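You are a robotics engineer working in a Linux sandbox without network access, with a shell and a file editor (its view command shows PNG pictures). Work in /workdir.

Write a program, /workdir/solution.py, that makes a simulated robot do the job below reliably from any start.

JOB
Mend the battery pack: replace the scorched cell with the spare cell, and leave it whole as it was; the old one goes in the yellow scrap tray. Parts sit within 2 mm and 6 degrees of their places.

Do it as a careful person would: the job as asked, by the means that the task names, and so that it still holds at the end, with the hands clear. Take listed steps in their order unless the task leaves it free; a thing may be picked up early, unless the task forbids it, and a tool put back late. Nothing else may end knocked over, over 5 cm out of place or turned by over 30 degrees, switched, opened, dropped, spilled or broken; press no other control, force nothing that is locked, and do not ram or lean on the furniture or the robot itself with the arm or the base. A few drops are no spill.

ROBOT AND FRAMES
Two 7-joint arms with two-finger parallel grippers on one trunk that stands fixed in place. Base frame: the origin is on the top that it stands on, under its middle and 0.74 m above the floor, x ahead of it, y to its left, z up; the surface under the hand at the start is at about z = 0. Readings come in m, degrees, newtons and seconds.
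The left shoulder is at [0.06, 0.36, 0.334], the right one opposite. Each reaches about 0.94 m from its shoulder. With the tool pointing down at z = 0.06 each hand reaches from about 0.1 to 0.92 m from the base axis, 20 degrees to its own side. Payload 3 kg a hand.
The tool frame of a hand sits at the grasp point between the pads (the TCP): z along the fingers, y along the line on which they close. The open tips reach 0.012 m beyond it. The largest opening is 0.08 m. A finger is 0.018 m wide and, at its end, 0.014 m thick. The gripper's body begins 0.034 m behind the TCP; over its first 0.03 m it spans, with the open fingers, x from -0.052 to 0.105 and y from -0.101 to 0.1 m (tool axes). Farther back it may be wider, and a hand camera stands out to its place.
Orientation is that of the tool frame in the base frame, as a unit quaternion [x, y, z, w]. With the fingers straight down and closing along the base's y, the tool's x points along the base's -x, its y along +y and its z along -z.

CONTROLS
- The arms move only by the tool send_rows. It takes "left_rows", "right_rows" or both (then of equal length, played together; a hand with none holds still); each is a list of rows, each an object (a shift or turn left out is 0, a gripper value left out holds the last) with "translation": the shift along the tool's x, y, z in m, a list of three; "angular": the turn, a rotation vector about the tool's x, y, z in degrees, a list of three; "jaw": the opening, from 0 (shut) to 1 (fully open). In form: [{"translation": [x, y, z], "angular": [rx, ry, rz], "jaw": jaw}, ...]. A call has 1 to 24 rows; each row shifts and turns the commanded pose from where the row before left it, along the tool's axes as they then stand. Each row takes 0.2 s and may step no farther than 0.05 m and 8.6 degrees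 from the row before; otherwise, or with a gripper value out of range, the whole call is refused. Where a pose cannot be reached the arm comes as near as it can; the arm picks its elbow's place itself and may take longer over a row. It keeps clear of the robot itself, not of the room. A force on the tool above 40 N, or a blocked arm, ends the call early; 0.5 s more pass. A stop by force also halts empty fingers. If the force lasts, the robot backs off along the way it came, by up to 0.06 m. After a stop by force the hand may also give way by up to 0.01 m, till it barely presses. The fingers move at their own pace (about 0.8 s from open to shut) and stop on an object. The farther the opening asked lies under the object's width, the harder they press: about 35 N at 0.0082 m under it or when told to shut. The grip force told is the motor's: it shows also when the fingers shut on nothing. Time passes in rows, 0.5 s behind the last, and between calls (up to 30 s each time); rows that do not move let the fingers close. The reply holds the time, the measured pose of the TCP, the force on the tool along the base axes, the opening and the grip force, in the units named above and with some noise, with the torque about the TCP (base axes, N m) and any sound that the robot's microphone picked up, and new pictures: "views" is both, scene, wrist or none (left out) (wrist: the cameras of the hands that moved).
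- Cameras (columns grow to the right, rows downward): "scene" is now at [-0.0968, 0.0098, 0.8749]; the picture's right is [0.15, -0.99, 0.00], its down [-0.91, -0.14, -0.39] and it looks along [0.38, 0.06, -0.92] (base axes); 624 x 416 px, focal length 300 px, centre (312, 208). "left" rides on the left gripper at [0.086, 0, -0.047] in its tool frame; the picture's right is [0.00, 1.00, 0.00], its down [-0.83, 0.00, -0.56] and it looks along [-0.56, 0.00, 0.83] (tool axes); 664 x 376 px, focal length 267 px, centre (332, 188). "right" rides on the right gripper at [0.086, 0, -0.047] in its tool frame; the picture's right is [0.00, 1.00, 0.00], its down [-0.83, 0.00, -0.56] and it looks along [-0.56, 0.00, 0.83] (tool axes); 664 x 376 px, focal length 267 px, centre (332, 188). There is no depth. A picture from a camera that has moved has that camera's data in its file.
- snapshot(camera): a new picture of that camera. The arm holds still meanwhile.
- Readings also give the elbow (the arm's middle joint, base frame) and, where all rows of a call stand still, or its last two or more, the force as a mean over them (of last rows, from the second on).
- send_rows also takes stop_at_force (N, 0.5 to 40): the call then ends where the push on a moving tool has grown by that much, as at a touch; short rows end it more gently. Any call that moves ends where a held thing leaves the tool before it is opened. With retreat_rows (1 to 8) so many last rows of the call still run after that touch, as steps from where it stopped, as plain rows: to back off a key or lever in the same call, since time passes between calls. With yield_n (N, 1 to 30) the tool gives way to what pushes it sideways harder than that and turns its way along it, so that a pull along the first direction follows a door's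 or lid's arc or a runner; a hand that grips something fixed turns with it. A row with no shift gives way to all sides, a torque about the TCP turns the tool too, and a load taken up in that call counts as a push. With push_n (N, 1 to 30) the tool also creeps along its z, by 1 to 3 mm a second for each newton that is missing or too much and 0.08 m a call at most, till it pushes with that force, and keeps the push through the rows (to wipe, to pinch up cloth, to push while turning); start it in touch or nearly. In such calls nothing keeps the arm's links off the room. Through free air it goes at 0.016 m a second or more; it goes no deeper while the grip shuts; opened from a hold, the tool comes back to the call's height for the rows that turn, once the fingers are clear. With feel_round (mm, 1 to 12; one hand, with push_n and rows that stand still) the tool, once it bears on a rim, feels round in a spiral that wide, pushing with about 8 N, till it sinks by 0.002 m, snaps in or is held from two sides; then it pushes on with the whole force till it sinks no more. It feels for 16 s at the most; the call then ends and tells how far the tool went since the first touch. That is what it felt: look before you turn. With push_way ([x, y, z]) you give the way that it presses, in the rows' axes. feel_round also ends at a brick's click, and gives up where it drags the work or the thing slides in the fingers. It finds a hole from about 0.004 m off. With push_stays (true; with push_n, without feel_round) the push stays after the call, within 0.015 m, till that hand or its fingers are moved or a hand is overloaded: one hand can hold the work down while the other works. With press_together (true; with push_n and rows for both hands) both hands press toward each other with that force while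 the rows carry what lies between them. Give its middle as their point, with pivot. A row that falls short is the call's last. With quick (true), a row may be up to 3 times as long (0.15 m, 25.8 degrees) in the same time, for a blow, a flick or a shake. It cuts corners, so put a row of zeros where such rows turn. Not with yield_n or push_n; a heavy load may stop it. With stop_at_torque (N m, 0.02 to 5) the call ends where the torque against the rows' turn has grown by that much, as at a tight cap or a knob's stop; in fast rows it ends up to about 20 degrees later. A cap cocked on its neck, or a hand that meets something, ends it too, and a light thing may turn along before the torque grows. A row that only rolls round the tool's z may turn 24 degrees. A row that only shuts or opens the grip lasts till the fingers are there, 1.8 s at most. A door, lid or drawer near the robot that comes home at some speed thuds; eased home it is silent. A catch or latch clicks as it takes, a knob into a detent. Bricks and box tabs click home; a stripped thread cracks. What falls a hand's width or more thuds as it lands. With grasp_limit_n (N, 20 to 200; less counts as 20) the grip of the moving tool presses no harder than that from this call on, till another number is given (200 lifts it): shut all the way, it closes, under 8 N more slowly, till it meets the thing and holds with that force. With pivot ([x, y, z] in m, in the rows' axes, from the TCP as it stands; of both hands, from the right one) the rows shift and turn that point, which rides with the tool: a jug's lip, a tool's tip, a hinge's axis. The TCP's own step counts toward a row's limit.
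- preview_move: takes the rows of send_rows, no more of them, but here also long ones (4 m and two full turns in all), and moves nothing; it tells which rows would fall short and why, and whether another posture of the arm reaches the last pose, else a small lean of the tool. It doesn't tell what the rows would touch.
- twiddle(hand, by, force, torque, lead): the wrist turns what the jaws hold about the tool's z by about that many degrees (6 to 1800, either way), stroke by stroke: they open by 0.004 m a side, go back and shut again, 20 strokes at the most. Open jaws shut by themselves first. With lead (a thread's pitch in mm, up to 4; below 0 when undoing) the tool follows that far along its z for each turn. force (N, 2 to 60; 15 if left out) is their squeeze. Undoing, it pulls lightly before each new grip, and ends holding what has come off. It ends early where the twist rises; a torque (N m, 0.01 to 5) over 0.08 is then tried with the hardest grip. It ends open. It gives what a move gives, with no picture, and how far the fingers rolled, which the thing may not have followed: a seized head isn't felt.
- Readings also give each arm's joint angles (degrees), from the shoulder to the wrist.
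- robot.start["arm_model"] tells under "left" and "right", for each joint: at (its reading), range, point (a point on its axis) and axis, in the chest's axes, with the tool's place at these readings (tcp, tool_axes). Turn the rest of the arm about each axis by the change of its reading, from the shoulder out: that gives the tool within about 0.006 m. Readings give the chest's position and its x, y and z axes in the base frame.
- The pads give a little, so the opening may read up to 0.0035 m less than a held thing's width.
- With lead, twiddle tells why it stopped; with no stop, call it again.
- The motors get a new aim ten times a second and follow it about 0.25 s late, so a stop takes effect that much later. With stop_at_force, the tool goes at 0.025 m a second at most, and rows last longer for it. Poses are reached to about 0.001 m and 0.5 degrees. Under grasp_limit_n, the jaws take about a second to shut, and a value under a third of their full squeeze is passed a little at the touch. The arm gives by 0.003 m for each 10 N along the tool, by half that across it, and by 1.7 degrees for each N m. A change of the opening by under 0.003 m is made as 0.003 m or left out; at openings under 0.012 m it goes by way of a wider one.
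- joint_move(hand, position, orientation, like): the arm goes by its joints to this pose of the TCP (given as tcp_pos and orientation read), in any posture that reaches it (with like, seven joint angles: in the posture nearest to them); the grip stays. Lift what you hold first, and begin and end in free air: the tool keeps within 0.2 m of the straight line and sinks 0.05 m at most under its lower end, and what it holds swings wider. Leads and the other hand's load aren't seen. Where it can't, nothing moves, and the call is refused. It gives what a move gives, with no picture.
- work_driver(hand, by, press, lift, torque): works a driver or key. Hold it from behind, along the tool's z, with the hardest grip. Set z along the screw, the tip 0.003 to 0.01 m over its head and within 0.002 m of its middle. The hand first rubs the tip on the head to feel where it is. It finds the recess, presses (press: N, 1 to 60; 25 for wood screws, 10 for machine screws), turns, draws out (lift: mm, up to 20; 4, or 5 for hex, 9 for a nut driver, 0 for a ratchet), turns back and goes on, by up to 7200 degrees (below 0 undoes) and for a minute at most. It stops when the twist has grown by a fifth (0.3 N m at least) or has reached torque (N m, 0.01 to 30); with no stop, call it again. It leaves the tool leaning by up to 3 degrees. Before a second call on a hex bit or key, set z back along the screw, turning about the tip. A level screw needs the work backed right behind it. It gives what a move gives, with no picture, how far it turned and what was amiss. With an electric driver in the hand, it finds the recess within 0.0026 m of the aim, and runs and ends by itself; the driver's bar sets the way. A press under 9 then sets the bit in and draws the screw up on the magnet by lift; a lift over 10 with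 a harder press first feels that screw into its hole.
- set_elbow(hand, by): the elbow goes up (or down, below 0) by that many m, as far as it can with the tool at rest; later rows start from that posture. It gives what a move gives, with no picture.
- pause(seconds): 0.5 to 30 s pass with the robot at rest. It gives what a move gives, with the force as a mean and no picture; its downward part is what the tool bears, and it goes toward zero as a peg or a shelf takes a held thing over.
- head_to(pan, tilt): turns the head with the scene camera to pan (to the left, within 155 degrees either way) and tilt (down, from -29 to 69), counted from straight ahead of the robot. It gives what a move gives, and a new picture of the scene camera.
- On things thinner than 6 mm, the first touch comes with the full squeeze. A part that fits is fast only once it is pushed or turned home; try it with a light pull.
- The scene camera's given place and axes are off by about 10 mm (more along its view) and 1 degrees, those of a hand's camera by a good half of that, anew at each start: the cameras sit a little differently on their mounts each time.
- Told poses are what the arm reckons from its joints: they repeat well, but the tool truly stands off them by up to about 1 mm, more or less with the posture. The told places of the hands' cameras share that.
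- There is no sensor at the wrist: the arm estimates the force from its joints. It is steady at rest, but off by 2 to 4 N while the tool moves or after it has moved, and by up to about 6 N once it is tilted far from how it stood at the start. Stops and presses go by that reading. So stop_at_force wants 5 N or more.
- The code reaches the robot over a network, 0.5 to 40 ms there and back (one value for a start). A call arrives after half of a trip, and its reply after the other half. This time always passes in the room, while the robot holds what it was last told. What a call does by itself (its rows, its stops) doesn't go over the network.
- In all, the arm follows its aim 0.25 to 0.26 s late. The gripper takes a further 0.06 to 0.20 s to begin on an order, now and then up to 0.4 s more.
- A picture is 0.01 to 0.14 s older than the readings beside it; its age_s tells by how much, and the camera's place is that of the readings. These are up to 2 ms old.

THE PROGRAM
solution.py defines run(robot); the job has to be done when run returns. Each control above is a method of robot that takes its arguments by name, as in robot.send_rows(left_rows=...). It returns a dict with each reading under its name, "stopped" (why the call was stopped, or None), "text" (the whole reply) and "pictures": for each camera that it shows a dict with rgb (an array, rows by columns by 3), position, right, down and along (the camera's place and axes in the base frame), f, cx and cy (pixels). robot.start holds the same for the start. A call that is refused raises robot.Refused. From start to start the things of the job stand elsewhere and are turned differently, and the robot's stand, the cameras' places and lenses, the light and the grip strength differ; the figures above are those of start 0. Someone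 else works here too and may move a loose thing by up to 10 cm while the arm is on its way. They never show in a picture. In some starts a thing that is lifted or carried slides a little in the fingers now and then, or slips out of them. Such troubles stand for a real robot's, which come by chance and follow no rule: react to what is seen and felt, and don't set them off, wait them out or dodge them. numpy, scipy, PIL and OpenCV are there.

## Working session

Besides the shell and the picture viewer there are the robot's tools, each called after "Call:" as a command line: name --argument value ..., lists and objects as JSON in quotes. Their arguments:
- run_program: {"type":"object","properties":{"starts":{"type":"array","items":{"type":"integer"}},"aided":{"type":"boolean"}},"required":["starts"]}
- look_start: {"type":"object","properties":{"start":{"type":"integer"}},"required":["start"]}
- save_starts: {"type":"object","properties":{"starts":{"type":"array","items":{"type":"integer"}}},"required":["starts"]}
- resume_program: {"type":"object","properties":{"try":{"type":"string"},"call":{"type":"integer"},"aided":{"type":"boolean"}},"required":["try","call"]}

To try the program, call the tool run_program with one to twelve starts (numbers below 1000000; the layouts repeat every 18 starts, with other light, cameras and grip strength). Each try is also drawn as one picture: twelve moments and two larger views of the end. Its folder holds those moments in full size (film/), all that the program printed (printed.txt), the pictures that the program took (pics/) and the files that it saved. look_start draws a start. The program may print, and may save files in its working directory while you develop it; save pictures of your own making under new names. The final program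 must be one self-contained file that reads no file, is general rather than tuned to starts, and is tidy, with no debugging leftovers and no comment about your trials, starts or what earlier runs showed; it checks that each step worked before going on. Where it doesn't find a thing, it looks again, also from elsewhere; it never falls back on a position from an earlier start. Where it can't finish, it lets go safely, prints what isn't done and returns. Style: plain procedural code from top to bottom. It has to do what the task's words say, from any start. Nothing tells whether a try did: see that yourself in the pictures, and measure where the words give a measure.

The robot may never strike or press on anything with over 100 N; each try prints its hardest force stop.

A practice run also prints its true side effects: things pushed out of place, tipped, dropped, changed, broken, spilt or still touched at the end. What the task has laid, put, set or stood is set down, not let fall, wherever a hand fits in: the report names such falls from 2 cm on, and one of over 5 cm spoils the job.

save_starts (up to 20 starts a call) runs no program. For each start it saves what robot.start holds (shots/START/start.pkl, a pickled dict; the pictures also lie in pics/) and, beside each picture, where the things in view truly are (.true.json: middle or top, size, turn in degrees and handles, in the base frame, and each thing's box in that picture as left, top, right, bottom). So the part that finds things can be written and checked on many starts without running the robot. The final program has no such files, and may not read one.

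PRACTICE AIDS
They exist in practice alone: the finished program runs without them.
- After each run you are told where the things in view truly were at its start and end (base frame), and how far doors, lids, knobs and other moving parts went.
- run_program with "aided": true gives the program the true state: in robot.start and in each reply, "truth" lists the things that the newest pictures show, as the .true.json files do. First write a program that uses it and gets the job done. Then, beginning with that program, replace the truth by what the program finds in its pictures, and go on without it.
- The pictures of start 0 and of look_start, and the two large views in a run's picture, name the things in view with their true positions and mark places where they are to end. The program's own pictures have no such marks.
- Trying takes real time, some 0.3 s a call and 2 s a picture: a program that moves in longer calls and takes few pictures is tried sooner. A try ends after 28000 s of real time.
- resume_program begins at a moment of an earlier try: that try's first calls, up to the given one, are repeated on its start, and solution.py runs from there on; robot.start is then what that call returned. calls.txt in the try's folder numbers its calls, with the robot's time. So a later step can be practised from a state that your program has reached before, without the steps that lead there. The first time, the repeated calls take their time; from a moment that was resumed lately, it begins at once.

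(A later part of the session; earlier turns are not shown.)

```bash
cd /workdir && cat src/d_plan.py src/e_look.py src/e_debug.py
```

```text
# ---------------------------------------------------------------- planning
# A thing's frame lies under its middle, with x along it (towards + or the red end) and z up.
# state["at"] holds the frames of loose things, state["inside"] the places of parts in the pack's frame.

HALF = {"pack": (0.13, 0.017), "cover": (0.1075, 0.017), "board": (0.075, 0.008), "spare": (0.032, 0.009),
        "scorched": (0.032, 0.009), "tray": (0.065, 0.0425)}
HEIGHT = {"pack": 0.031, "cover": 0.023, "board": 0.007, "spare": 0.018, "scorched": 0.018, "tray": 0.025}
GRIP_HEIGHT = {"pack": 0.015, "cover": 0.017, "board": 0.0132, "spare": 0.0155, "scorched": 0.0178}
BAYS = (-0.072, 0.0, 0.072)
CELL_SEAT, BOARD_SEAT, COVER_SEAT, TRAY_FLOOR = 0.003, 0.021, 0.008, 0.004
CARRY = 0.04
HOVER = 0.085
MARGINS = (0.028, 0.014, 0.008, 0.003)
PULLS = ((0.022, 14, 10), (0.012, 14, 0), (0.012, 8, 8), (0.0, 8, 0), (0.0, 0, 8), (0.0, 0, 0))


def where(name):
    if name in state["inside"]:
        return state["at"]["pack"] @ state["inside"][name]
    return state["at"][name]


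def corners(name, margin=0.0):
    a, b = np.add(HALF[name], margin)
    return [(x, y, z) for x in (-a, a) for y in (-b, b) for z in (-margin, HEIGHT[name] + margin)]


def spread(T, half, gap=0.006):
    """Points all over a thing's outline on the table."""
    x, y = (np.linspace(-h, h, int(2 * h / gap) + 2) for h in half)
    return apply(T, [(a, b, 0) for a in x for b in y])


def obstacles(*but):
    things = [spread(T, HALF[name]) for name, T in state["at"].items() if name not in but]
    return np.vstack(things + [state["clutter"]])


def room(T, half, points):
    """The distance from an outline to the nearest of the points."""
    outside = np.clip(abs(apply(inverse(T), points)[:, :2]) - half, 0, None)
    return np.hypot(*outside.T).min(initial=1.0)


def grips(name, exact):
    """Tool frames, in the thing's frame, in which to hold it; exact ones suit its place in the pack."""
    long = name in ("pack", "cover")
    alongs = (0, 0.02, -0.02, 0.04, -0.04) if long else (0,) if exact else (0, 0.015, -0.015)
    leans = (0, 10, -15, -25) if not exact else (0, 10, -15) if long else (0,)
    found = [downward(along, 0, GRIP_HEIGHT[name] + 0.0001 * abs(lean), heading, lean)
             for lean in leans for along in alongs for heading in (0, 180)]
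    if name in ("spare", "scorched") and not exact:
        found += [downward(0, 0, GRIP_HEIGHT[name], heading) for heading in (90, -90)]
    return found


def width_of(name, grip):
    return 2 * HALF[name][int(abs(grip[1, 1]) > 0.7)]


def load_of(name, grip):
    reach = apply(inverse(grip), corners(name))[:, 0]
    return reach.min(), reach.max()


def lifted(grasp, grip):
    return at_height(grasp, CARRY + grip[2, 3])


def can_handle(hand, name, T, grip):
    """Whether a hand can come down on a thing at T in this grip, and lift it."""
    z = (T @ grip)[2, 3]
    return posture(hand, T @ grip, (0.0, CARRY - T[2, 3], HOVER - z), load=load_of(name, grip)) is not None


def finger_room(name, T, grip):
    """How much room there is for the fingers on the narrower side of a thing."""
    points, grasp = obstacles(name, "pack" if T[2, 3] > 0.002 else name), T @ grip
    x, y, _ = abs(apply(inverse(flat(*grasp[:3, 3], yaw_of(grasp))), points)).T
    return y[x < 0.012].min(initial=1.0) - width_of(name, grip) / 2


def side_view(hand, name, pack, grip, first=1):
    """A pose from which a hand that holds a part sees the pack beside it, or None."""
    for along in (0.05, 0.0, -0.06):
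        for side in (first, -first):
            view = lifted(pack @ shift(np.sign(grip[0, 0]) * along, side * 0.065) @ grip, grip)
            if posture(hand, view, load=load_of(name, grip)) is not None:
                return view
    return None


def table_spots(name, near, gap=0.04):
    """Free places on the table for a thing, the nearest first."""
    points = obstacles(name)
    spots = [(x, y, yaw_of(near) + turn) for x in np.arange(0.13, 0.6, 0.02) for y in np.arange(-0.42, 0.5, 0.02)
             for turn in (0, 20, -20, 45, -45, 70, -70)]
    spots.sort(key=lambda s: np.hypot(s[0] - near[0, 3], s[1] - near[1, 3]) + 0.001 * abs(s[2] - yaw_of(near)))
    for x, y, yaw in spots:
        T = flat(x, y, 0, yaw)
        if room(T, HALF[name], points) > gap:
            yield T


def tray_spots():
    places = [(along, turn) for turn in (0, 90, 30, -30, 60, -60) for along in (0, 0.018, -0.018)]
    return [state["at"]["tray"] @ flat(along, 0, TRAY_FLOOR, turn + end) for along, turn in places for end in (0, 180)]


def holds_for(name, start, exact):
    """The hands and grips that can take a thing; those that have failed before come last."""
    hands = sorted(HANDS, key=lambda hand: np.linalg.norm(tool(hand)[:3, 3] - start[:3, 3]))
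    options = [(hand, grip) for grip in grips(name, exact) for hand in hands if can_handle(hand, name, start, grip)]
    rooms = [min(finger_room(name, start, grip), 0.023) for _, grip in options]
    options = [option for option, free in zip(options, rooms) if free > max(rooms) - 0.002]
    return sorted(options, key=lambda option: state["failed"].count(kind_of(name, *option)))[:8]


def kind_of(name, hand, grip):
    return name, hand, round(yaw_of(grip) / 90) % 4


def plan_move(name, start, goals, into_pack=False, exact=True):
    """Finds a hand, a grip and the first of the goals to which that hand can take a thing, or None."""
    options = holds_for(name, start, exact)
    for goal in goals if options else ():
        for hand, grip in options:
            if can_handle(hand, name, goal, grip):
                if not into_pack or side_view(hand, name, state["at"]["pack"], grip) is not None:
                    return hand, grip, goal
    return None


def with_margins(planner, failure=None, margins=MARGINS):
    """Plans with a wide margin round the arms first, then with narrower ones."""
    for state["margin"] in margins:
        plan = planner()
        if plan is not None:
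            return plan
    if failure:
        raise Trouble(failure)
    return None


def plan_pull(pack, pulls=PULLS):
    """Finds the hand and grip that hold an end of the pack, and the grip in which the other pulls the cover."""
    for along, hold_lean, pull_lean in pulls:
        for holder in HANDS:
            for end in (flat(0, 0, 0, 0), flat(0, 0, 0, 180)):
                hold = end @ downward(0.12 + 0.0001 * hold_lean, 0, 0.022, 180, hold_lean)
                pull = end @ downward(along, 0, COVER_SEAT + GRIP_HEIGHT["cover"], 0, pull_lean)
                holding = posture(holder, pack @ hold, (0.0, 0.03, HOVER - hold[2, 3]))
                if holding is None:
                    continue
                pulling = posture(OTHER[holder], pack @ pull, (0.0, 0.015, 0.04), holding[0])
                if pulling is not None and clearance(holder, holding, pulling[1]).min() > state["margin"]:
                    return holder, hold, pull
    return None


def workable(pack):
    """Whether the hands can do the rest of their work on the pack where it lies."""
    def served(name, place):
        return any(can_handle(hand, name, pack @ place, grip) and side_view(hand, name, pack, grip) is not None
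                   for hand in HANDS for grip in grips(name, True)[:2])
    bays = BAYS if state["bay"] is None else [state["bay"]]
    return (served("cover", shift(z=COVER_SEAT)) and all(served("spare", shift(bay, 0, CELL_SEAT)) for bay in bays)
            and ("cover" not in state["inside"] or plan_pull(pack) is not None))


def work_spots(near):
    """Places for the pack where it can be worked on, with room for the fingers round it and round the loose parts."""
    points = obstacles("pack")
    parts = [spread(T, HALF[name]) for name, T in state["at"].items() if name not in ("pack", "tray")]
    for T in table_spots("pack", near, 0.015):
        if (0.18 < T[0, 3] < 0.4 and abs(T[1, 3]) < 0.2 and room(T, (0.13, 0.05), points) > 0.003
                and all(room(T, HALF["pack"], part) > 0.035 for part in parts) and workable(T)):
            yield T


def calibration_views(hand):
    """Up to five tool poses that show the pack from several sides and heights."""
    steps, views = (0, 0.04, -0.04, 0.08, -0.08), []
    offsets = sorted(((x, y, z) for x in steps for y in steps for z in (0, 0.05)), key=np.linalg.norm)
    for heading, z, back in ((0, 0.11, 0.05), (90, 0.13, 0.0), (180, 0.11, 0.05), (270, 0.09, 0.0),
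                             (45, 0.16, 0.02), (225, 0.16, 0.02), (135, 0.13, 0.04), (315, 0.13, 0.04)):
        view = state["at"]["pack"] @ downward(0, 0, z, heading) @ shift(x=back)
        near = (shift(*offset) @ view for offset in offsets)
        views += [next((T for T in near if posture(hand, T, margin=MARGINS[0]) is not None), None)]
    views = [view for view in views if view is not None][:5]
    return sorted(views, key=lambda view: posture(hand, view, margin=MARGINS[0])[0, 6])


# ---------------------------------------------------------------- looking

SHAPES = {"cover": cover, "board": board, "spare": cell, "scorched": scorched, "tray": tray}
LOOKOUTS = (("right", 0.2, 0.04, 0.4), ("left", 0.22, 0.0, 0.4), ("left", 0.24, 0.22, 0.36), ("right", 0.24, -0.2, 0.36))
TABLE_MIDDLE, TABLE_HALF = (0.33, 0.05), (0.28, 0.52)
LEVELS = (("table", 0.003), ("table", 0.012), ("table", 0.024), ("black", 0.022), ("yellow", TRAY_FLOOR))
GOOD_FIT, GOOD_MATCH = 0.45, 0.32


def shape_of(name):
    if name != "pack":
        return SHAPES[name]()
    if "cover" in state["inside"]:
        return shell() + cover(COVER_SEAT)
    good = [part for bay in BAYS if bay != state["bay"] for part in cell(bay, CELL_SEAT)]
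    cells = [SHAPES[name](state["bay"], CELL_SEAT) for name in ("spare", "scorched") if name in state["inside"]]
    return shell() + dividers() + sum(cells, good) + (board(BOARD_SEAT) if "board" in state["inside"] else [])


def seat_of(name):
    if name in ("cover", "board"):
        return shift(z=COVER_SEAT if name == "cover" else BOARD_SEAT)
    return shift(state["bay"], 0, CELL_SEAT)


def picture(hand, tag=""):
    reply = call("snapshot", camera=hand)
    shot = develop(reply["pictures"][hand], hand)
    for each in HANDS:
        blank_fingers(shot, tool(each), float(reading(each, "width")))
    note(shot, reply, tag)  # DEBUG
    return shot


def without(shot, names, margin=0.003):
    """The picture with the leaflet and these things blanked out."""
    view = dict(shot, free=shot["free"].copy())
    blank_out(view, apply(state["leaflet"], leaflet()[0]["points"]))
    for name in names:
        blank_out(view, apply(state["at"][name], corners(name, margin)))
    return view


def levelled(name, T, z):
    x, y, _ = apply(T, (0, 0, 0.7 * HEIGHT[name]))
    return flat(x, y, z, yaw_of(T))


def look_for(name, shot, near, distance=0.12):
    """Looks for a thing that lies round about near, and notes its place. Tells whether it was found."""
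    if name == "tray":
        pose, quality = search(shot, template(tray(), "table"), near, distance, 90)
    else:
        pose, quality = locate(shot, shape_of(name), near, distance, 180 if name == "spare" else 90)
    found = quality > (GOOD_MATCH if name == "tray" else GOOD_FIT)
    if found:
        state["at"][name] = levelled(name, pose, near[2, 3])
    compare(name, shot, near, pose, quality)  # DEBUG
    return found


def look_again(name, shot):
    """Measures the place of a thing anew. Returns how far it lies from where it was expected, or None."""
    if name in state["astray"]:
        return 0.0
    name = "pack" if name in state["inside"] else name
    expected = state["at"][name]
    if not look_for(name, without(shot, set(state["at"]) - {name}), expected):
        return None
    return np.linalg.norm(apply(expected, corners(name)) - apply(state["at"][name], corners(name)), axis=1).max()


def measure(name, shot, allowed=1.0):
    moved = look_again(name, shot)
    if moved is None or moved > allowed:
        raise Trouble("the %s is not where it was" % name)
    return moved


def measure_held(hand, name, shot):
    """Measures how the held thing sits in the fingers. Tells whether it was seen well."""
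    expected, fits = tool(hand) @ state["in hand"], []
    for z, pitch in ((0, 0), (-0.003, 0), (0.003, 0), (-0.006, 0), (-0.002, 8), (-0.002, -8)):
        fits.append(refine(shot, shape_of(name), expected @ frame((0, 0, z), rot_y(pitch)), HELD))
        if fits[-1][1] > 0.7:
            break
    pose, quality = max(fits, key=lambda fit: fit[1])
    compare(name, shot, expected, pose, quality)  # DEBUG
    if quality > GOOD_FIT:
        state["in hand"] = inverse(tool(hand)) @ pose
    state["at"][name] = tool(hand) @ state["in hand"]
    return quality > GOOD_FIT


def find_leaflet(shot):
    """Finds the leaflet's stand by its front edge and the lower ends of its sides."""
    def on_face(x, z):
        return np.array([x, z / np.tan(LEAFLET_SLOPE), z])
    white, table = COLOUR["white"], COLOUR["table"]
    marks = [mark for x in np.linspace(-0.2, 0.2, 11) for mark in ((on_face(x, 0.006), white), ((x, -0.007, 0), table))]
    marks += [(on_face(side * (LEAFLET_HALF_WIDTH + out), z), colour) for side in (1, -1) for z in (0.012, 0.03, 0.051)
              for out, colour in ((-0.007, white), (0.008, table))]
    pose, score = search(shot, marks, flat(0.47, 0.05, 0, -90), (0.17, 0.3), 40)
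    log("leaflet", P(pose), "%.2f" % score, truth_leaflet(shot, pose))  # DEBUG
    if score > GOOD_MATCH:
        state["leaflet"] = pose
    return score > GOOD_MATCH


def clutter_in(shot, names):
    """The points of the table that are not seen to be bare, apart from those under these things."""
    grid = np.stack(np.meshgrid(np.arange(0.05, 0.7, 0.007), np.arange(-0.55, 0.63, 0.007), [0.0]), -1)[:, :, 0]
    pixels = project(shot, apply(inverse(eye(shot)), grid))
    bare = cv2.blur(shot["likely"][..., [COLOUR["table"], COLOUR["green"]]].sum(-1), (3, 3))
    unknown = without(shot, names, 0.008)["free"] + 1 - without(shot, ())["free"]
    return grid[sample(np.maximum(bare * shot["free"], 1 - unknown), pixels) < 0.5]


def survey():
    """Looks over the table from above, from elsewhere too if need be. Returns the loose things that it did not find."""
    missing = [name for name in HALF if name not in state["inside"]]
    missing = [name for name in missing if name != "scorched" or (state["bay"] is not None and not state["scrapped"])]
    found = []
    for number, (hand, *place) in enumerate(LOOKOUTS):
        set_opening(hand, 0.08)
        travel(hand, downward(*place, 0, -10))
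        shot = picture(hand, "survey")
        if not find_leaflet(shot) and "leaflet" not in state:
            continue
        for name in list(missing):
            near = flat(*TABLE_MIDDLE, 0, yaw_of(state["at"][name]) if name in state["at"] else -90)
            hidden = set(found) | ({"pack"} & set(state["at"]) - {name})
            if look_for(name, without(shot, hidden), near, TABLE_HALF):
                missing.remove(name)
                found.append(name)
        if number < 2:
            state["clutter"] = clutter_in(shot, set(found) | {"pack"} & set(state["at"]))
        if not missing:
            break
    state["astray"] = set()
    return missing


def find_astray(name):
    """Looks from close by for a part that has come to lie on something. Unseen, one lost over the pack is in it."""
    near = state["at"][name]
    over_the_pack = room(state["at"]["pack"], HALF["pack"], [near[:3, 3]]) < 0.03
    fits = [(state["at"]["pack"] @ seat_of(name), GOOD_FIT)] if over_the_pack else []
    if name in ("cover", "board") or not over_the_pack:
        views = [(hand, at_height(near @ downward(0, 0, 0, heading), 0.12)) for heading in (0, 180, 90, -90) for hand in HANDS]
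        hand, view = with_margins(lambda: next((view for view in views if posture(*view) is not None), None),
                                  "no hand can look for the %s" % name)
        set_opening(hand, 0.08)
        travel(hand, view)
        shot = without(picture(hand, "astray"), ())
        for ground, z in LEVELS:
            fits.append(locate(dict(shot, ground=ground), shape_of(name), at_height(near, z), 0.07, 90, TILTED))
            compare(name, shot, near, *fits[-1])  # DEBUG
    pose, quality = max(fits, key=lambda fit: fit[1])
    if quality < GOOD_FIT:
        raise Trouble("the %s is not to be found" % name)
    state["at"][name] = levelled(name, pose, max(pose[2, 3], 0.0))
    state["astray"].add(name)


def brightness(shots, points):
    pixels = [project(shot, apply(inverse(eye(shot)), points))[None] for shot in shots]
    return np.concatenate([sample(shot["tint"], at).mean(-1)[sample(shot["free"], at) > 0.99]
                           for shot, at in zip(shots, pixels)])


def calibrate(hand):
    """Works out how a hand's camera sits on its mount from views of the pack, and which end of the pack is +."""
    if hand in state["calibrated"]:
        return
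    state["mount"][hand], shots, poses = np.eye(4), [], []
    set_opening(hand, 0.08)
    for view in calibration_views(hand):
        travel(hand, view)
        shot = without(picture(hand, "calibrate"), ())
        pose, quality = locate(shot, shape_of("pack"), state["at"]["pack"], 0.12, 90)
        log("view", hand, P(pose), "%.2f" % quality)  # DEBUG
        if quality > GOOD_FIT:
            shots.append(shot)
            poses.append(pose)
    if len(shots) < 3:
        raise Trouble("the %s hand has too few views of the pack" % hand)
    pack, quality = adjust(shots, shape_of("pack"), levelled("pack", poses[-1], 0), (0.02, 0.02, 0, 0, 0, 0.05), MOUNT,
                           (3, 3, 2), poses)
    ends = [brightness(shots, apply(pack, [(x, y, 0.0314) for y in (-0.0035, 0.0035)])) for x in (0.119, -0.119)]
    log("mount", hand, V(state["mount"][hand]), [(len(e), e.mean().round(2)) for e in ends if len(e)])  # DEBUG
    compare("pack", shots[-1], state["at"]["pack"], pack, quality)  # DEBUG
    if quality < 0.8 or not all(len(end) for end in ends):
        state["mount"][hand] = np.eye(4)
        raise Trouble("the %s camera's views of the pack do not agree" % hand)
    state["at"]["pack"] = pack @ flat(0, 0, 0, 0 if ends[0].mean() > ends[1].mean() else 180)
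    state["calibrated"].add(hand)


def scorched_bay(shot):
    """The bay of the one cell that is not blue."""
    shares = []
    for bay in BAYS:
        points = [(bay + x, y, CELL_SEAT + 0.017) for x in np.linspace(-0.022, 0.018, 9) for y in (-0.004, 0.004)]
        pixels = project(shot, apply(inverse(eye(shot)) @ state["at"]["pack"], points))[None]
        seen = sample(shot["free"], pixels) > 0.99
        shares.append(sample(shot["likely"][..., COLOUR["blue"]], pixels)[seen].mean() if seen.any() else 1.0)
    log("blue shares", np.round(shares, 2))  # DEBUG
    if sorted(shares)[0] > 0.2 or sorted(shares)[1] < 0.4:
        raise Trouble("the scorched cell cannot be told from the others")
    return BAYS[int(np.argmin(shares))]


def sits_right(name, shot):
    """Whether a part that has been let go is seen in its place in the pack."""
    if look_again("pack", shot) is None:
        return False
    view = dict(without(shot, ()), ground="table" if name == "cover" else "black")
    shape = cell(0, 1e-9) if name == "spare" else shape_of(name)
    pose, quality = refine(view, shape, where(name), SEATED, 0.01)
    off = apply(inverse(where(name)) @ pose, corners(name)) - corners(name)
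    log("sits", name, "%.2f" % quality, V(inverse(where(name)) @ pose), abs(off).max(0).round(4))  # DEBUG
    compare(name, shot, where(name), pose, quality)  # DEBUG
    return quality > 0.3 and abs(off).max() < 0.004


def lies_in_tray(shot):
    """Whether the old cell is seen on the tray's floor."""
    view = dict(without(shot, ()), ground="yellow")
    pose, quality = locate(view, scorched(), at_height(state["at"]["tray"], TRAY_FLOOR), 0.05, 90)
    log("in tray", "%.2f %.2f" % (quality, state["score"]), P(inverse(state["at"]["tray"]) @ pose))  # DEBUG
    return quality > 0.3 and room(state["at"]["tray"], HALF["tray"], [pose[:3, 3]]) == 0


# DEBUG-BEGIN
TRUE = {"pack": "battery pack shell", "cover": "pack cover", "board": "protection board", "spare": "spare cell",
        "scorched": "scorched cell", "tray": "yellow scrap tray"}


def log(*a):
    line = " ".join(map(str, ("[%6.1f]" % state["reply"]["time_s"],) + a))
    open("log.txt", "a").write(line + "\n")
    if any(w in line for w in ("TROUBLE", "CRASH", "DONE", "FAILED", "MOVED", "REFUSED", "RETRY")):
        state.setdefault("summary", []).append(line[1:5] + line[8:70].replace("TROUBLE the", "T") if "CRASH" not in line else line[-300:])


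def P(T):
    return "(%.4f %.4f %.4f %.1f)" % (*T[:3, 3], wrap(yaw_of(T)))


def V(T):
    return "[%.1f %.1f %.1f | %.1f %.1f %.1f]" % (*T[:3, 3] * 1000, *np.degrees(Rotation.from_matrix(T[:3, :3]).as_rotvec()))


def true_frame(t):
    return flat(t["centre"][0], t["centre"][1], t["centre"][2] - t["size"][2] / 2, t["yaw"])


def note(shot, reply, tag):
    import copy
    pic = reply["pictures"][shot["camera"]]
    shot["truth"], shot["tag"] = reply.get("truth", []), tag
    keep = {k: copy.deepcopy(state.get(k)) for k in ("at", "inside", "held", "in hand", "mount", "leaflet", "bay", "calibrated", "clutter", "astray")}
    state.setdefault("shots", []).append(dict(camera=shot["camera"], tag=tag, truth=shot["truth"], state=keep,
        cam={k: pic[k] for k in ("position", "right", "down", "along", "f", "cx", "cy")},
        tool={h: tool(h) for h in HANDS}, joints={h: joints(h) for h in HANDS},
        width={h: float(reading(h, "width")) for h in HANDS}, held=dict(state["held"]), inside=dict(state["inside"]),
        time=state["reply"]["time_s"]))
    shot["number"] = len(state["shots"]) - 1


def compare(name, shot, near, pose, quality):
    t = next((t for t in shot["truth"] if t["name"] == TRUE[name]), None)
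    err = "err " + V(inverse(true_frame(t)) @ pose) + " tilt %s" % t.get("tilt") if t else ""
    moved = quality > GOOD_FIT and shot["tag"] not in ("survey", "calibrate") and difference(near, pose)[0] > 0.012
    log("see #%d" % shot["number"], shot["camera"], shot["tag"], ":", name, "q %.2f" % quality, P(pose),
        "d " + V(inverse(near) @ pose) if shot["tag"] != "survey" else "", err, "MOVED" * bool(moved))


def truth_leaflet(shot, pose):
    for t in shot["truth"]:
        if t["name"] == "leaflet" and t["centre"][1] > -0.4:
            return V(inverse(at_height(true_frame(t), 0) @ shift(y=-0.0965)) @ pose)
# DEBUG-END
```

```bash
cd /workdir && cat src/e_see.py; cat src/build.sh src/t.sh src/t_o.py
```

```text
# ---------------------------------------------------------------- shapes
# A shape is a list of convex solids. Colours are logarithms of their ratio to the table's colour.

COLOURS = {"table": (0, 0, 0), "black": (-0.85, -1.13, -0.99), "white": (0.33, 0.05, 0.14), "blue": (-0.84, -0.48, 0.13),
           "red": (0.18, -1.12, -1.06), "brown": (-0.63, -1.1, -1.16), "green": (-0.78, -0.57, -0.76),
           "yellow": (-0.05, -0.55, -1.4)}
COLOUR = {name: index for index, name in enumerate(COLOURS)}
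TINTS = np.array(list(COLOURS.values()))
GREYS = [COLOUR["black"], COLOUR["white"]]
HUE_SPREAD = 0.06 + 0.35 * TINTS.std(1)
LIGHT_SPREAD = np.where(TINTS.any(1), 0.4, 0.55)


def solid(colour, points):
    hull = ConvexHull(points)
    ends = np.stack([np.roll(hull.simplices, 1, 1), np.roll(hull.simplices, 2, 1)], -1)
    return {"colour": COLOUR[colour], "points": hull.points, "faces": hull.equations, "beside": hull.neighbors,
            "edges": hull.points[ends], "planes": np.unique(hull.equations.round(8), axis=0)}


def box(colour, middle, half_x, half_y, bottom, top):
    return solid(colour, [(middle + x, y, z) for x in (-half_x, half_x) for y in (-half_y, half_y) for z in (bottom, top)])


def rod(colour, start, end, radius, z):
    turn = np.radians(np.arange(0, 360, 15))
    return solid(colour, [(x, radius * np.cos(a), z + radius * np.sin(a)) for x in (start, end) for a in turn])


def cell(x=0.0, z=0.0):
    """A cell. Its bare end mirrors the table, and so do its flanks, which makes a loose one look thinner."""
    flank = 0.009 if z else 0.0086
    return [rod("table", x - 0.0324, x - 0.0323, 0.0067, z + 0.009), rod("blue", x - 0.0323, x - 0.032, 0.009, z + 0.009),
            rod("blue", x - 0.032, x + 0.0244, flank, z + 0.009), rod("red", x + 0.0244, x + 0.0318, flank, z + 0.009)]


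def scorched(x=0.0, z=0.0):
    """The old cell. In the pack it cannot be told from the shell."""
    return [rod("black" if z else "brown", x - 0.032, x + 0.032, 0.009, z + 0.009)]


def board(z=0.0):
    top = z + 0.0017
    parts = (("white", 0.0701, 0.004, 0.005, 0.0001), ("black", 0.055, 0.005, 0.004, 0.0013), ("black", 0.0215, 0.0044, 0.003, 0.0013))
    return ([box("green", 0, 0.075, 0.008, z, top), box("white", 0, 0.0107, 0.0072, top, z + 0.0072)]
            + [box(colour, side * x, a, b, top, top + c) for colour, x, a, b, c in parts for side in (1, -1)])


def cover(z=0.0):
    return [box("black", 0, 0.1075, 0.0168, z, z + 0.0232), box("white", 0, 0.05, 0.012, z + 0.0232, z + 0.0233)]


def shell():
    block = ((0.1094, 0), (0.13, 0), (0.13, 0.0275), (0.1294, 0.0306), (0.1094, 0.0306))
    marks = ((-0.119, 0.0055, 0.0013), (0.119, 0.0055, 0.0013), (0.119, 0.0013, 0.0055))
    return ([box("black", 0, 0.11, 0.017, 0, 0.003)] + [box("white", *mark, 0.0312, 0.0314) for mark in marks]
            + [solid("black", [(x, side * y, z) for x in (-0.11, 0.11) for y in (0.015, 0.017) for z in (0, 0.008)])
               for side in (1, -1)]
            + [solid("black", [(side * x, y, z) for x, z in block for y in (-0.017, 0.017)]) for side in (1, -1)])


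def dividers():
    """The plates between the cells. They are bare metal, and only their tops look bright."""
    plate = ((0.0103, 0.003), (0.0103, 0.015), (0.007, 0.021))
    return ([solid("black", [(side * 0.036 + x, j * y, z) for x in (-0.002, 0.002) for j in (1, -1) for y, z in plate])
             for side in (1, -1)] + [box("white", side * 0.036, 0.002, 0.007, 0.021, 0.0212) for side in (1, -1)])


def tray():
    corner = ((0.065, 0.0365), (0.059, 0.0425))
    return [solid("yellow", [(i * x, j * y, z) for x, y in corner for i in (1, -1) for j in (1, -1) for z in (0, 0.024)])]


def leaflet():
    back = LEAFLET_HEIGHT / np.tan(LEAFLET_SLOPE)
    return [solid("white", [(x, y, z) for x in (-LEAFLET_HALF_WIDTH, LEAFLET_HALF_WIDTH)
                            for y, z in ((0, 0), (0.002, 0), (back, LEAFLET_HEIGHT))])]


def cast(shape, origins, ways):
    """For each ray, how far along it the shape is met, and the index of the solid there (-1 for none)."""
    nearest, index = np.full(len(ways), np.inf), np.full(len(ways), -1)
    for number, part in enumerate(shape):
        normals, offsets = part["planes"][:, :3].T, part["planes"][:, 3]
        slope = ways @ normals + 1e-12
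        steps = -(origins @ normals + offsets) / slope
        enter, leave = np.where(slope < 0, steps, 0).max(1), np.where(slope > 0, steps, np.inf).min(1)
        met = (enter < leave) & (enter < nearest)
        nearest[met], index[met] = enter[met], number
    return nearest, index


def colours_met(shape, index, ground):
    return np.array([part["colour"] for part in shape] + [COLOUR[ground]])[index]


# ---------------------------------------------------------------- pictures

def develop(raw, camera):
    """Prepares a picture: its colours relative to the table's, and how likely each named colour is."""
    rgb = cv2.GaussianBlur(raw["rgb"][..., :3].astype(np.float32), (0, 0), 0.6) + 8
    tint = np.log(rgb)
    green = np.minimum(tint[..., 1] - tint[..., 0], tint[..., 1] - tint[..., 2] + 0.15)
    tint -= np.median(tint[green > 0.7 * np.percentile(green, 85)], axis=0)
    away = tint[:, :, None] - TINTS.astype(np.float32)
    light = away.mean(-1)
    cost = ((away - light[..., None]) ** 2).sum(-1) / HUE_SPREAD ** 2 + (light / LIGHT_SPREAD) ** 2
    likely = np.exp((cost.min(-1, keepdims=True) - cost) / 2)
    likely /= likely.sum(-1, keepdims=True)
    likely[..., GREYS] += 0.5 * likely[..., GREYS[::-1]]
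    told = frame(raw["position"], np.transpose([raw["right"], raw["down"], raw["along"]]))
    return {"rgb": rgb,  # DEBUG
            "light": (rgb / 255) ** 2.2, "tint": tint, "likely": likely.astype(np.float32), "camera": camera, "told": told, "ground": "table",
            "f": raw["f"], "centre": np.array([raw["cx"], raw["cy"]]) - 0.5, "free": np.ones(rgb.shape[:2], np.float32)}


def eye(shot):
    """The frame of the camera that took the picture."""
    return shot["told"] @ state["mount"][shot["camera"]]


def project(shot, points):
    """Pixels of points that are given in the camera's frame."""
    return points[..., :2] / np.maximum(points[..., 2:], 0.005) * shot["f"] + shot["centre"]


def sample(image, pixels):
    if not pixels.size:
        return np.zeros(pixels.shape[:2] + image.shape[2:])
    return cv2.remap(image, pixels.astype(np.float32), None, cv2.INTER_LINEAR)


def blank_out(shot, corners):
    """Marks all that lies within the outline of these corners as not to be used."""
    corners = apply(inverse(eye(shot)), corners)
    points = np.linspace(corners[:, None], corners[None], 25).reshape(-1, 3)
    points = points[points[:, 2] > 0.005]
    if len(points):
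        cv2.fillConvexPoly(shot["free"], cv2.convexHull(project(shot, points).round().astype(np.int32)), 0)


def blank_fingers(shot, T, opening):
    tip = ((-0.001, 0.013), (0.0145, 0.013), (-0.001, -0.006), (0.016, -0.006))
    shank = ((0.007, -0.003), (0.018, -0.002), (0.015, -0.04), (0.038, -0.04))
    for side in (1, -1):
        for part in (tip, shank):
            blank_out(shot, apply(T, [(x, side * (opening / 2 + y), z) for x in (-0.0115, 0.0115) for y, z in part]))


# ---------------------------------------------------------------- fitting a shape to its edges
# How far a pose may be off: three shifts (m), then three turns (radians).

LEVEL = (0.005, 0.005, 0.001, 0.003, 0.003, 0.04)
ROUGHLY_LEVEL = (0.01, 0.01, 0.008, 0.015, 0.015, 0.04)
HELD = (0.003, 0.0005, 0.003, 0.005, 0.05, 0.005)
TILTED = (0.005, 0.005, 0.005, 0.05, 0.08, 0.04)
SEATED = (0.003, 0.002, 0, 0, 0, 0.02)
MOUNT = (0.006, 0.006, 0.006, 0.012, 0.012, 0.012)


def outline(shot, shape, T):
    """The visible points on the borders between a shape's colours.

    With each come its pixel, the outward way there, the inner and outer colour, and whether it runs crosswise."""
    to_camera = inverse(eye(shot)) @ T
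    camera = inverse(to_camera)
    points, normals, cross = [], [], []
    for part in shape:
        front = part["faces"] @ camera[:, 3] > 0
        edges = part["edges"][front[:, None] & ~front[part["beside"]]]
        count = np.ceil(np.linalg.norm(edges[:, 1] - edges[:, 0], axis=1) / 0.002).astype(int).clip(1, 120)
        share = np.concatenate([(np.arange(n) + 0.5) / n for n in count])[:, None]
        start, end = np.repeat(edges, count, 0).transpose(1, 0, 2)
        normal = np.cross(start - camera[:3, 3], end - start)
        normal *= (np.sign(normal @ (camera[:3, 3] - part["points"].mean(0))) / np.linalg.norm(normal, axis=1))[:, None]
        points.append(start + share * (end - start))
        normals.append((normal @ camera[:3, :3])[:, :2])
        cross.append(abs(normal[:, 0]) > 0.3)
    points, normals, cross = np.vstack(points), np.vstack(normals), np.concatenate(cross)
    normals /= np.linalg.norm(normals, axis=1, keepdims=True)
    seen = apply(to_camera, points)
    pixels = project(shot, seen)
    aside = np.pad(normals, ((0, 0), (0, 1))) * seen[:, 2:] / shot["f"]
    rays = np.vstack([seen + step * aside for step in (0, -0.3, -1.8, 0.3, 1.8)]) @ camera[:3, :3].T
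    depth, index = cast(shape, camera[:3, 3], rays)
    _, inner, far_inner, outer, far_outer = colours_met(shape, index, shot["ground"]).reshape(5, -1)
    keep = ((seen[:, 2] > 0.02) & (depth[:len(points)] > 1 - 0.0003 / seen[:, 2])
            & (inner != outer) & (inner == far_inner) & (outer == far_outer))
    return points[keep], pixels[keep], normals[keep], np.transpose([inner, outer])[keep], cross[keep]


def contrast(shot, key, pixels, across, colours):
    """How much the picture changes from the inner to the outer colour between two sides of each pixel."""
    step = TINTS[colours[:, 1]] - TINTS[colours[:, 0]]
    sides = [pixels + across[:, None], pixels - across[:, None]]
    free = (sample(shot["free"], sides[0]) > 0.99) & (sample(shot["free"], sides[1]) > 0.99)
    change = sample(shot[key], sides[0]) - sample(shot[key], sides[1])
    return np.einsum("nkc,nc->nk", change, step / (step ** 2).sum(1, keepdims=True)) * free


def find_edges(shot, shape, T, reach):
    """Searches across the shape's outline, up to reach pixels each way, for the steps in colour that belong there."""
    border = outline(shot, shape, T)
    free = sample(shot["free"], border[1][:, None])[:, 0] > 0.99
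    points, pixels, normals, colours, cross = (values[free] for values in border)
    offsets = np.arange(-reach - 0.5, reach + 0.6, 0.5)
    line = pixels[:, None] + offsets[:, None] * normals[:, None]
    rise = contrast(shot, "tint", line[:, 1:-1], 1.5 * normals, colours)
    slope = contrast(shot, "light", line, normals, colours)
    before, middle, after = slope[:, :-2], slope[:, 1:-1], slope[:, 2:]
    merit = np.clip(rise, 0, 0.7) * (middle >= before) * (middle > after) / (1 + (offsets[1:-1] / (reach + 1)) ** 2)
    on_table = sample(shot["likely"][..., COLOUR["table"]], line[:, 1:-1] + 2 * normals[:, None])
    merit *= np.where(colours[:, 1:] == COLOUR["table"], 0.15 + on_table, 1)
    best = np.arange(len(points)), merit.argmax(1)
    bend = np.minimum(before + after - 2 * middle, -1e-9)[best]
    offset = offsets[1 + best[1]] + np.clip((before - after)[best] / bend / 4, -0.25, 0.25)
    weight = np.clip(rise[best] / 0.15 - 1, 0, 1) * (merit[best] > 0)
    return points, pixels + offset[:, None] * normals, normals, weight, cross


def adjust(shots, shape, T, loose, loose_mount=(0,) * 6, reaches=(8, 4, 2, 2), starts=None, crosswise=True):
    """Fits the pose of a shape, and if that is loose the camera's mount, to the edges in the pictures.

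    The two looseness vectors tell how far each may be off: shifts, then turns. Returns the pose and the quality,
    which is the share of the outline, both lengthwise and crosswise, that lies on edges."""
    scale, mount = np.concatenate([loose, loose_mount]), state["mount"][shots[0]["camera"]]
    active, change = scale > 0, np.zeros(12)

    def misses(values):
        change[active] = values * scale[active]
        state["mount"][shots[0]["camera"]] = mount @ twist(change[6:])
        pose = T @ twist(change)
        return np.concatenate([((project(shot, apply(inverse(eye(shot)) @ pose, points)) - pixels) * normals).sum(1)
                               for shot, (points, pixels, normals, _, _) in zip(shots, found)])

    values = np.zeros(active.sum())
    for reach in reaches:
        poses, starts = starts or [T @ twist(change)] * len(shots), None
        found = [find_edges(shot, shape, pose, reach) for shot, pose in zip(shots, poses)]
        weight, cross = (np.concatenate([edges[i] for edges in found]) for i in (3, 4))
        weight, miss = weight * (~cross | crosswise), misses(values)
        slope = np.transpose([misses(values + step) - miss for step in np.eye(len(values)) / 100]) * 100
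        for tolerance in np.geomspace(np.sqrt(np.average(miss ** 2, weights=weight + 1e-9)) + reach, 0.4 + reach / 10, 8) if len(miss) else ():
            trust = weight / (1 + (miss / tolerance) ** 2) ** 2
            values -= np.linalg.solve(slope.T * trust @ slope + np.eye(len(values)), slope.T @ (trust * miss) + values)
            miss = misses(values)
        misses(values)
    state["last"] = found, miss, weight  # DEBUG
    hits = (abs(miss) < 1) & (weight > 0.3)
    return T @ twist(change), np.sqrt(hits[cross].sum() / max(cross.sum(), 20) * hits[~cross].sum() / max((~cross).sum(), 40))


def slides(shot, shape, T, span):
    """The shifts along a shape's length at which its crosswise borders show best."""
    points, _, normals, colours, cross = outline(shot, shape, T)
    moves = np.arange(-span, span, 0.0004)
    pixels = project(shot, apply(inverse(eye(shot)) @ T, points[cross, None] + np.outer(moves, [1, 0, 0])))
    merit = np.clip(contrast(shot, "tint", pixels, 1.5 * normals[cross], colours[cross]), -0.2, 0.6).sum(0)
    peaks = np.flatnonzero((merit == ndimage.maximum_filter1d(merit, 9)) & (merit > 0.6 * merit.max()))
    return moves[peaks[np.argsort(-merit[peaks])[:3]]]


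def refine(shot, shape, T, loose, span=0.035):
    """The best fit of a shape near a pose, and its quality."""
    lined_up, _ = adjust([shot], shape, T, np.multiply(loose, (0, 1, 0.2, 0.2, 0.2, 1)), reaches=(8, 4, 2), crosswise=False)
    fits = [adjust([shot], shape, T, loose, reaches=(4, 2, 2)),
            adjust([shot], shape, T, np.multiply(loose, (0.3, 0.3, 0.1, 0.1, 0.1, 0.1)), reaches=(3, 2, 2))]
    for move in slides(shot, shape, lined_up, span):
        fits.append(adjust([shot], shape, T @ shift(move), loose, reaches=(3, 2, 2), starts=[lined_up @ shift(move)]))
    return max(fits, key=lambda fit: fit[1])


# ---------------------------------------------------------------- searching the table

def template(shape, ground):
    """Points on the upper side of a shape and round it, each with its colour."""
    corners = np.vstack([part["points"] for part in shape])
    (x0, y0, _), (x1, y1, _) = corners.min(0) - 0.006, corners.max(0) + 0.006
    grid = np.stack(np.meshgrid(np.arange(x0, x1, 0.001), np.arange(y0, y1, 0.001), [1.0]), -1)[:, :, 0]
    starts = grid.reshape(-1, 3)
    depth, index = cast(shape, starts, np.tile(-UP, (len(starts), 1)))
    colours = colours_met(shape, index, ground)
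    starts[:, 2] = np.where(index < 0, corners[:, 2].max(), 1 - depth)
    chosen = []
    for colour in np.unique(colours):
        inside = ndimage.distance_transform_edt(colours.reshape(grid.shape[:2]) == colour).ravel()
        band = starts[np.ceil(inside) == min(np.ceil(inside.max()), 5 if colour == COLOUR[ground] else 3)]
        apart = np.linalg.norm(band - band.mean(0), axis=1) + 1
        for _ in range(30):
            if apart.max() > 0.008:
                chosen.append((band[apart.argmax()], colour))
                apart = np.minimum(apart, np.linalg.norm(band - chosen[-1][0], axis=1))
    return chosen


def search(shot, points, near, distance, turn):
    """The level pose, within a distance and a turn of near, in which the picture looks most like the template."""
    step = 0.0025
    radius = max(np.hypot(*point[:2]) for point, _ in points)
    rim, reach = int(radius / step) + 2, (np.ones(2) * distance / step).astype(int)
    x, y = np.meshgrid(*(near[i, 3] + step * np.arange(-reach[i] - rim, reach[i] + rim + 1) for i in (0, 1)), indexing="ij")
    layers = {}

    def layer(colour, z):
        if (colour, z) not in layers:
            pixels = project(shot, apply(inverse(eye(shot)), np.dstack([x, y, np.full(x.shape, z)])))
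            layers[colour, z] = sample((shot["likely"][..., colour] - 0.4) * shot["free"], pixels) / 0.6
            if colour == COLOUR["table"] and z:
                layers[colour, z] = np.maximum(layers[colour, z], layer(colour, 0.0))
        return layers[colour, z]

    maps = [layer(colour, round((near[2, 3] + point[2]) / 0.003) * 0.003) for point, colour in points]
    best, pose = -np.inf, near
    for yaw in yaw_of(near) + np.linspace(-turn, turn, int(np.radians(turn) * radius / 0.0015) | 1):
        total = np.zeros(2 * reach + 1, np.float32)
        corners = (np.array([point for point, _ in points]) @ rot_z(yaw).T / step).round().astype(int) + rim
        for values, (i, j, _) in zip(maps, corners):
            total += values[i:i + total.shape[0], j:j + total.shape[1]]
        total = cv2.blur(total, (3, 3)) + total
        i, j = np.unravel_index(total.argmax(), total.shape)
        if total[i, j] > best:
            best, pose = total[i, j], flat(x[rim + i, 0], y[0, rim + j], near[2, 3], yaw)
    return pose, best / len(points) / 2


def locate(shot, shape, near, distance, turn, loose=None):
    """Finds a shape that lies level round about near. Returns its pose and the quality of the fit."""
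    loose = loose or (LEVEL if shot["camera"] in state["calibrated"] else ROUGHLY_LEVEL)
    found, score = search(shot, template(shape, shot["ground"]), near, distance, turn)
    fits = [refine(shot, shape, found, loose)]
    state["score"] = score  # DEBUG
    if np.max(distance) < 0.2 and difference(fits[0][0], near)[0] > 0.0015:
        fits.append(refine(shot, shape, near, loose))
    return max(fits, key=lambda fit: fit[1])
#!/bin/bash
cd /workdir/src; cat a_head.py b_arm.py c_move.py d_plan.py e_see.py e_look.py e_debug.py f_job.py > ../solution.py; python3 -m pyflakes ../solution.py 2>/dev/null || python3 -m py_compile ../solution.py
#!/bin/bash
cd /workdir/src; f=$1; shift; cat a_head.py b_arm.py c_move.py d_plan.py e_see.py e_look.py t_data.py $f > /tmp/t_$f; OMP_NUM_THREADS=1 python3 /tmp/t_$f "$@"
# overlays from the program's own state: run/number/name[/truth]
ims=[]
for key in sys.argv[1:]:
    r,num,name,*how=key.split("/")
    s=load(r)[int(num)]
    state.update(s["state"])
    sh=shot_of(s)
    T=where(name) if not how else truth_of(s,name)
    if name in s["held"].values() and not how: T=s["tool"][s["camera"]]@state["in hand"]
    for h,n in s["held"].items(): state["at"][n]=s["tool"][h]@state["in hand"]
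    sh=without(sh,set(state["at"])-{name,"pack"})
    shape=shape_of(name)
    if name in state["inside"]:
        sh["ground"]="black"; shape=cell(0,1e-9) if name=="spare" else shape
    F,q=adjust([sh],shape,T,FLAT,reaches=(3,2,2))
    print(key,V(inverse(T)@F),q)
    ims.append(overlay(sh,shape,F,2,(0,0,664,376)).resize((930,526)))
sheet(ims,"/workdir/v/a1.png")
```

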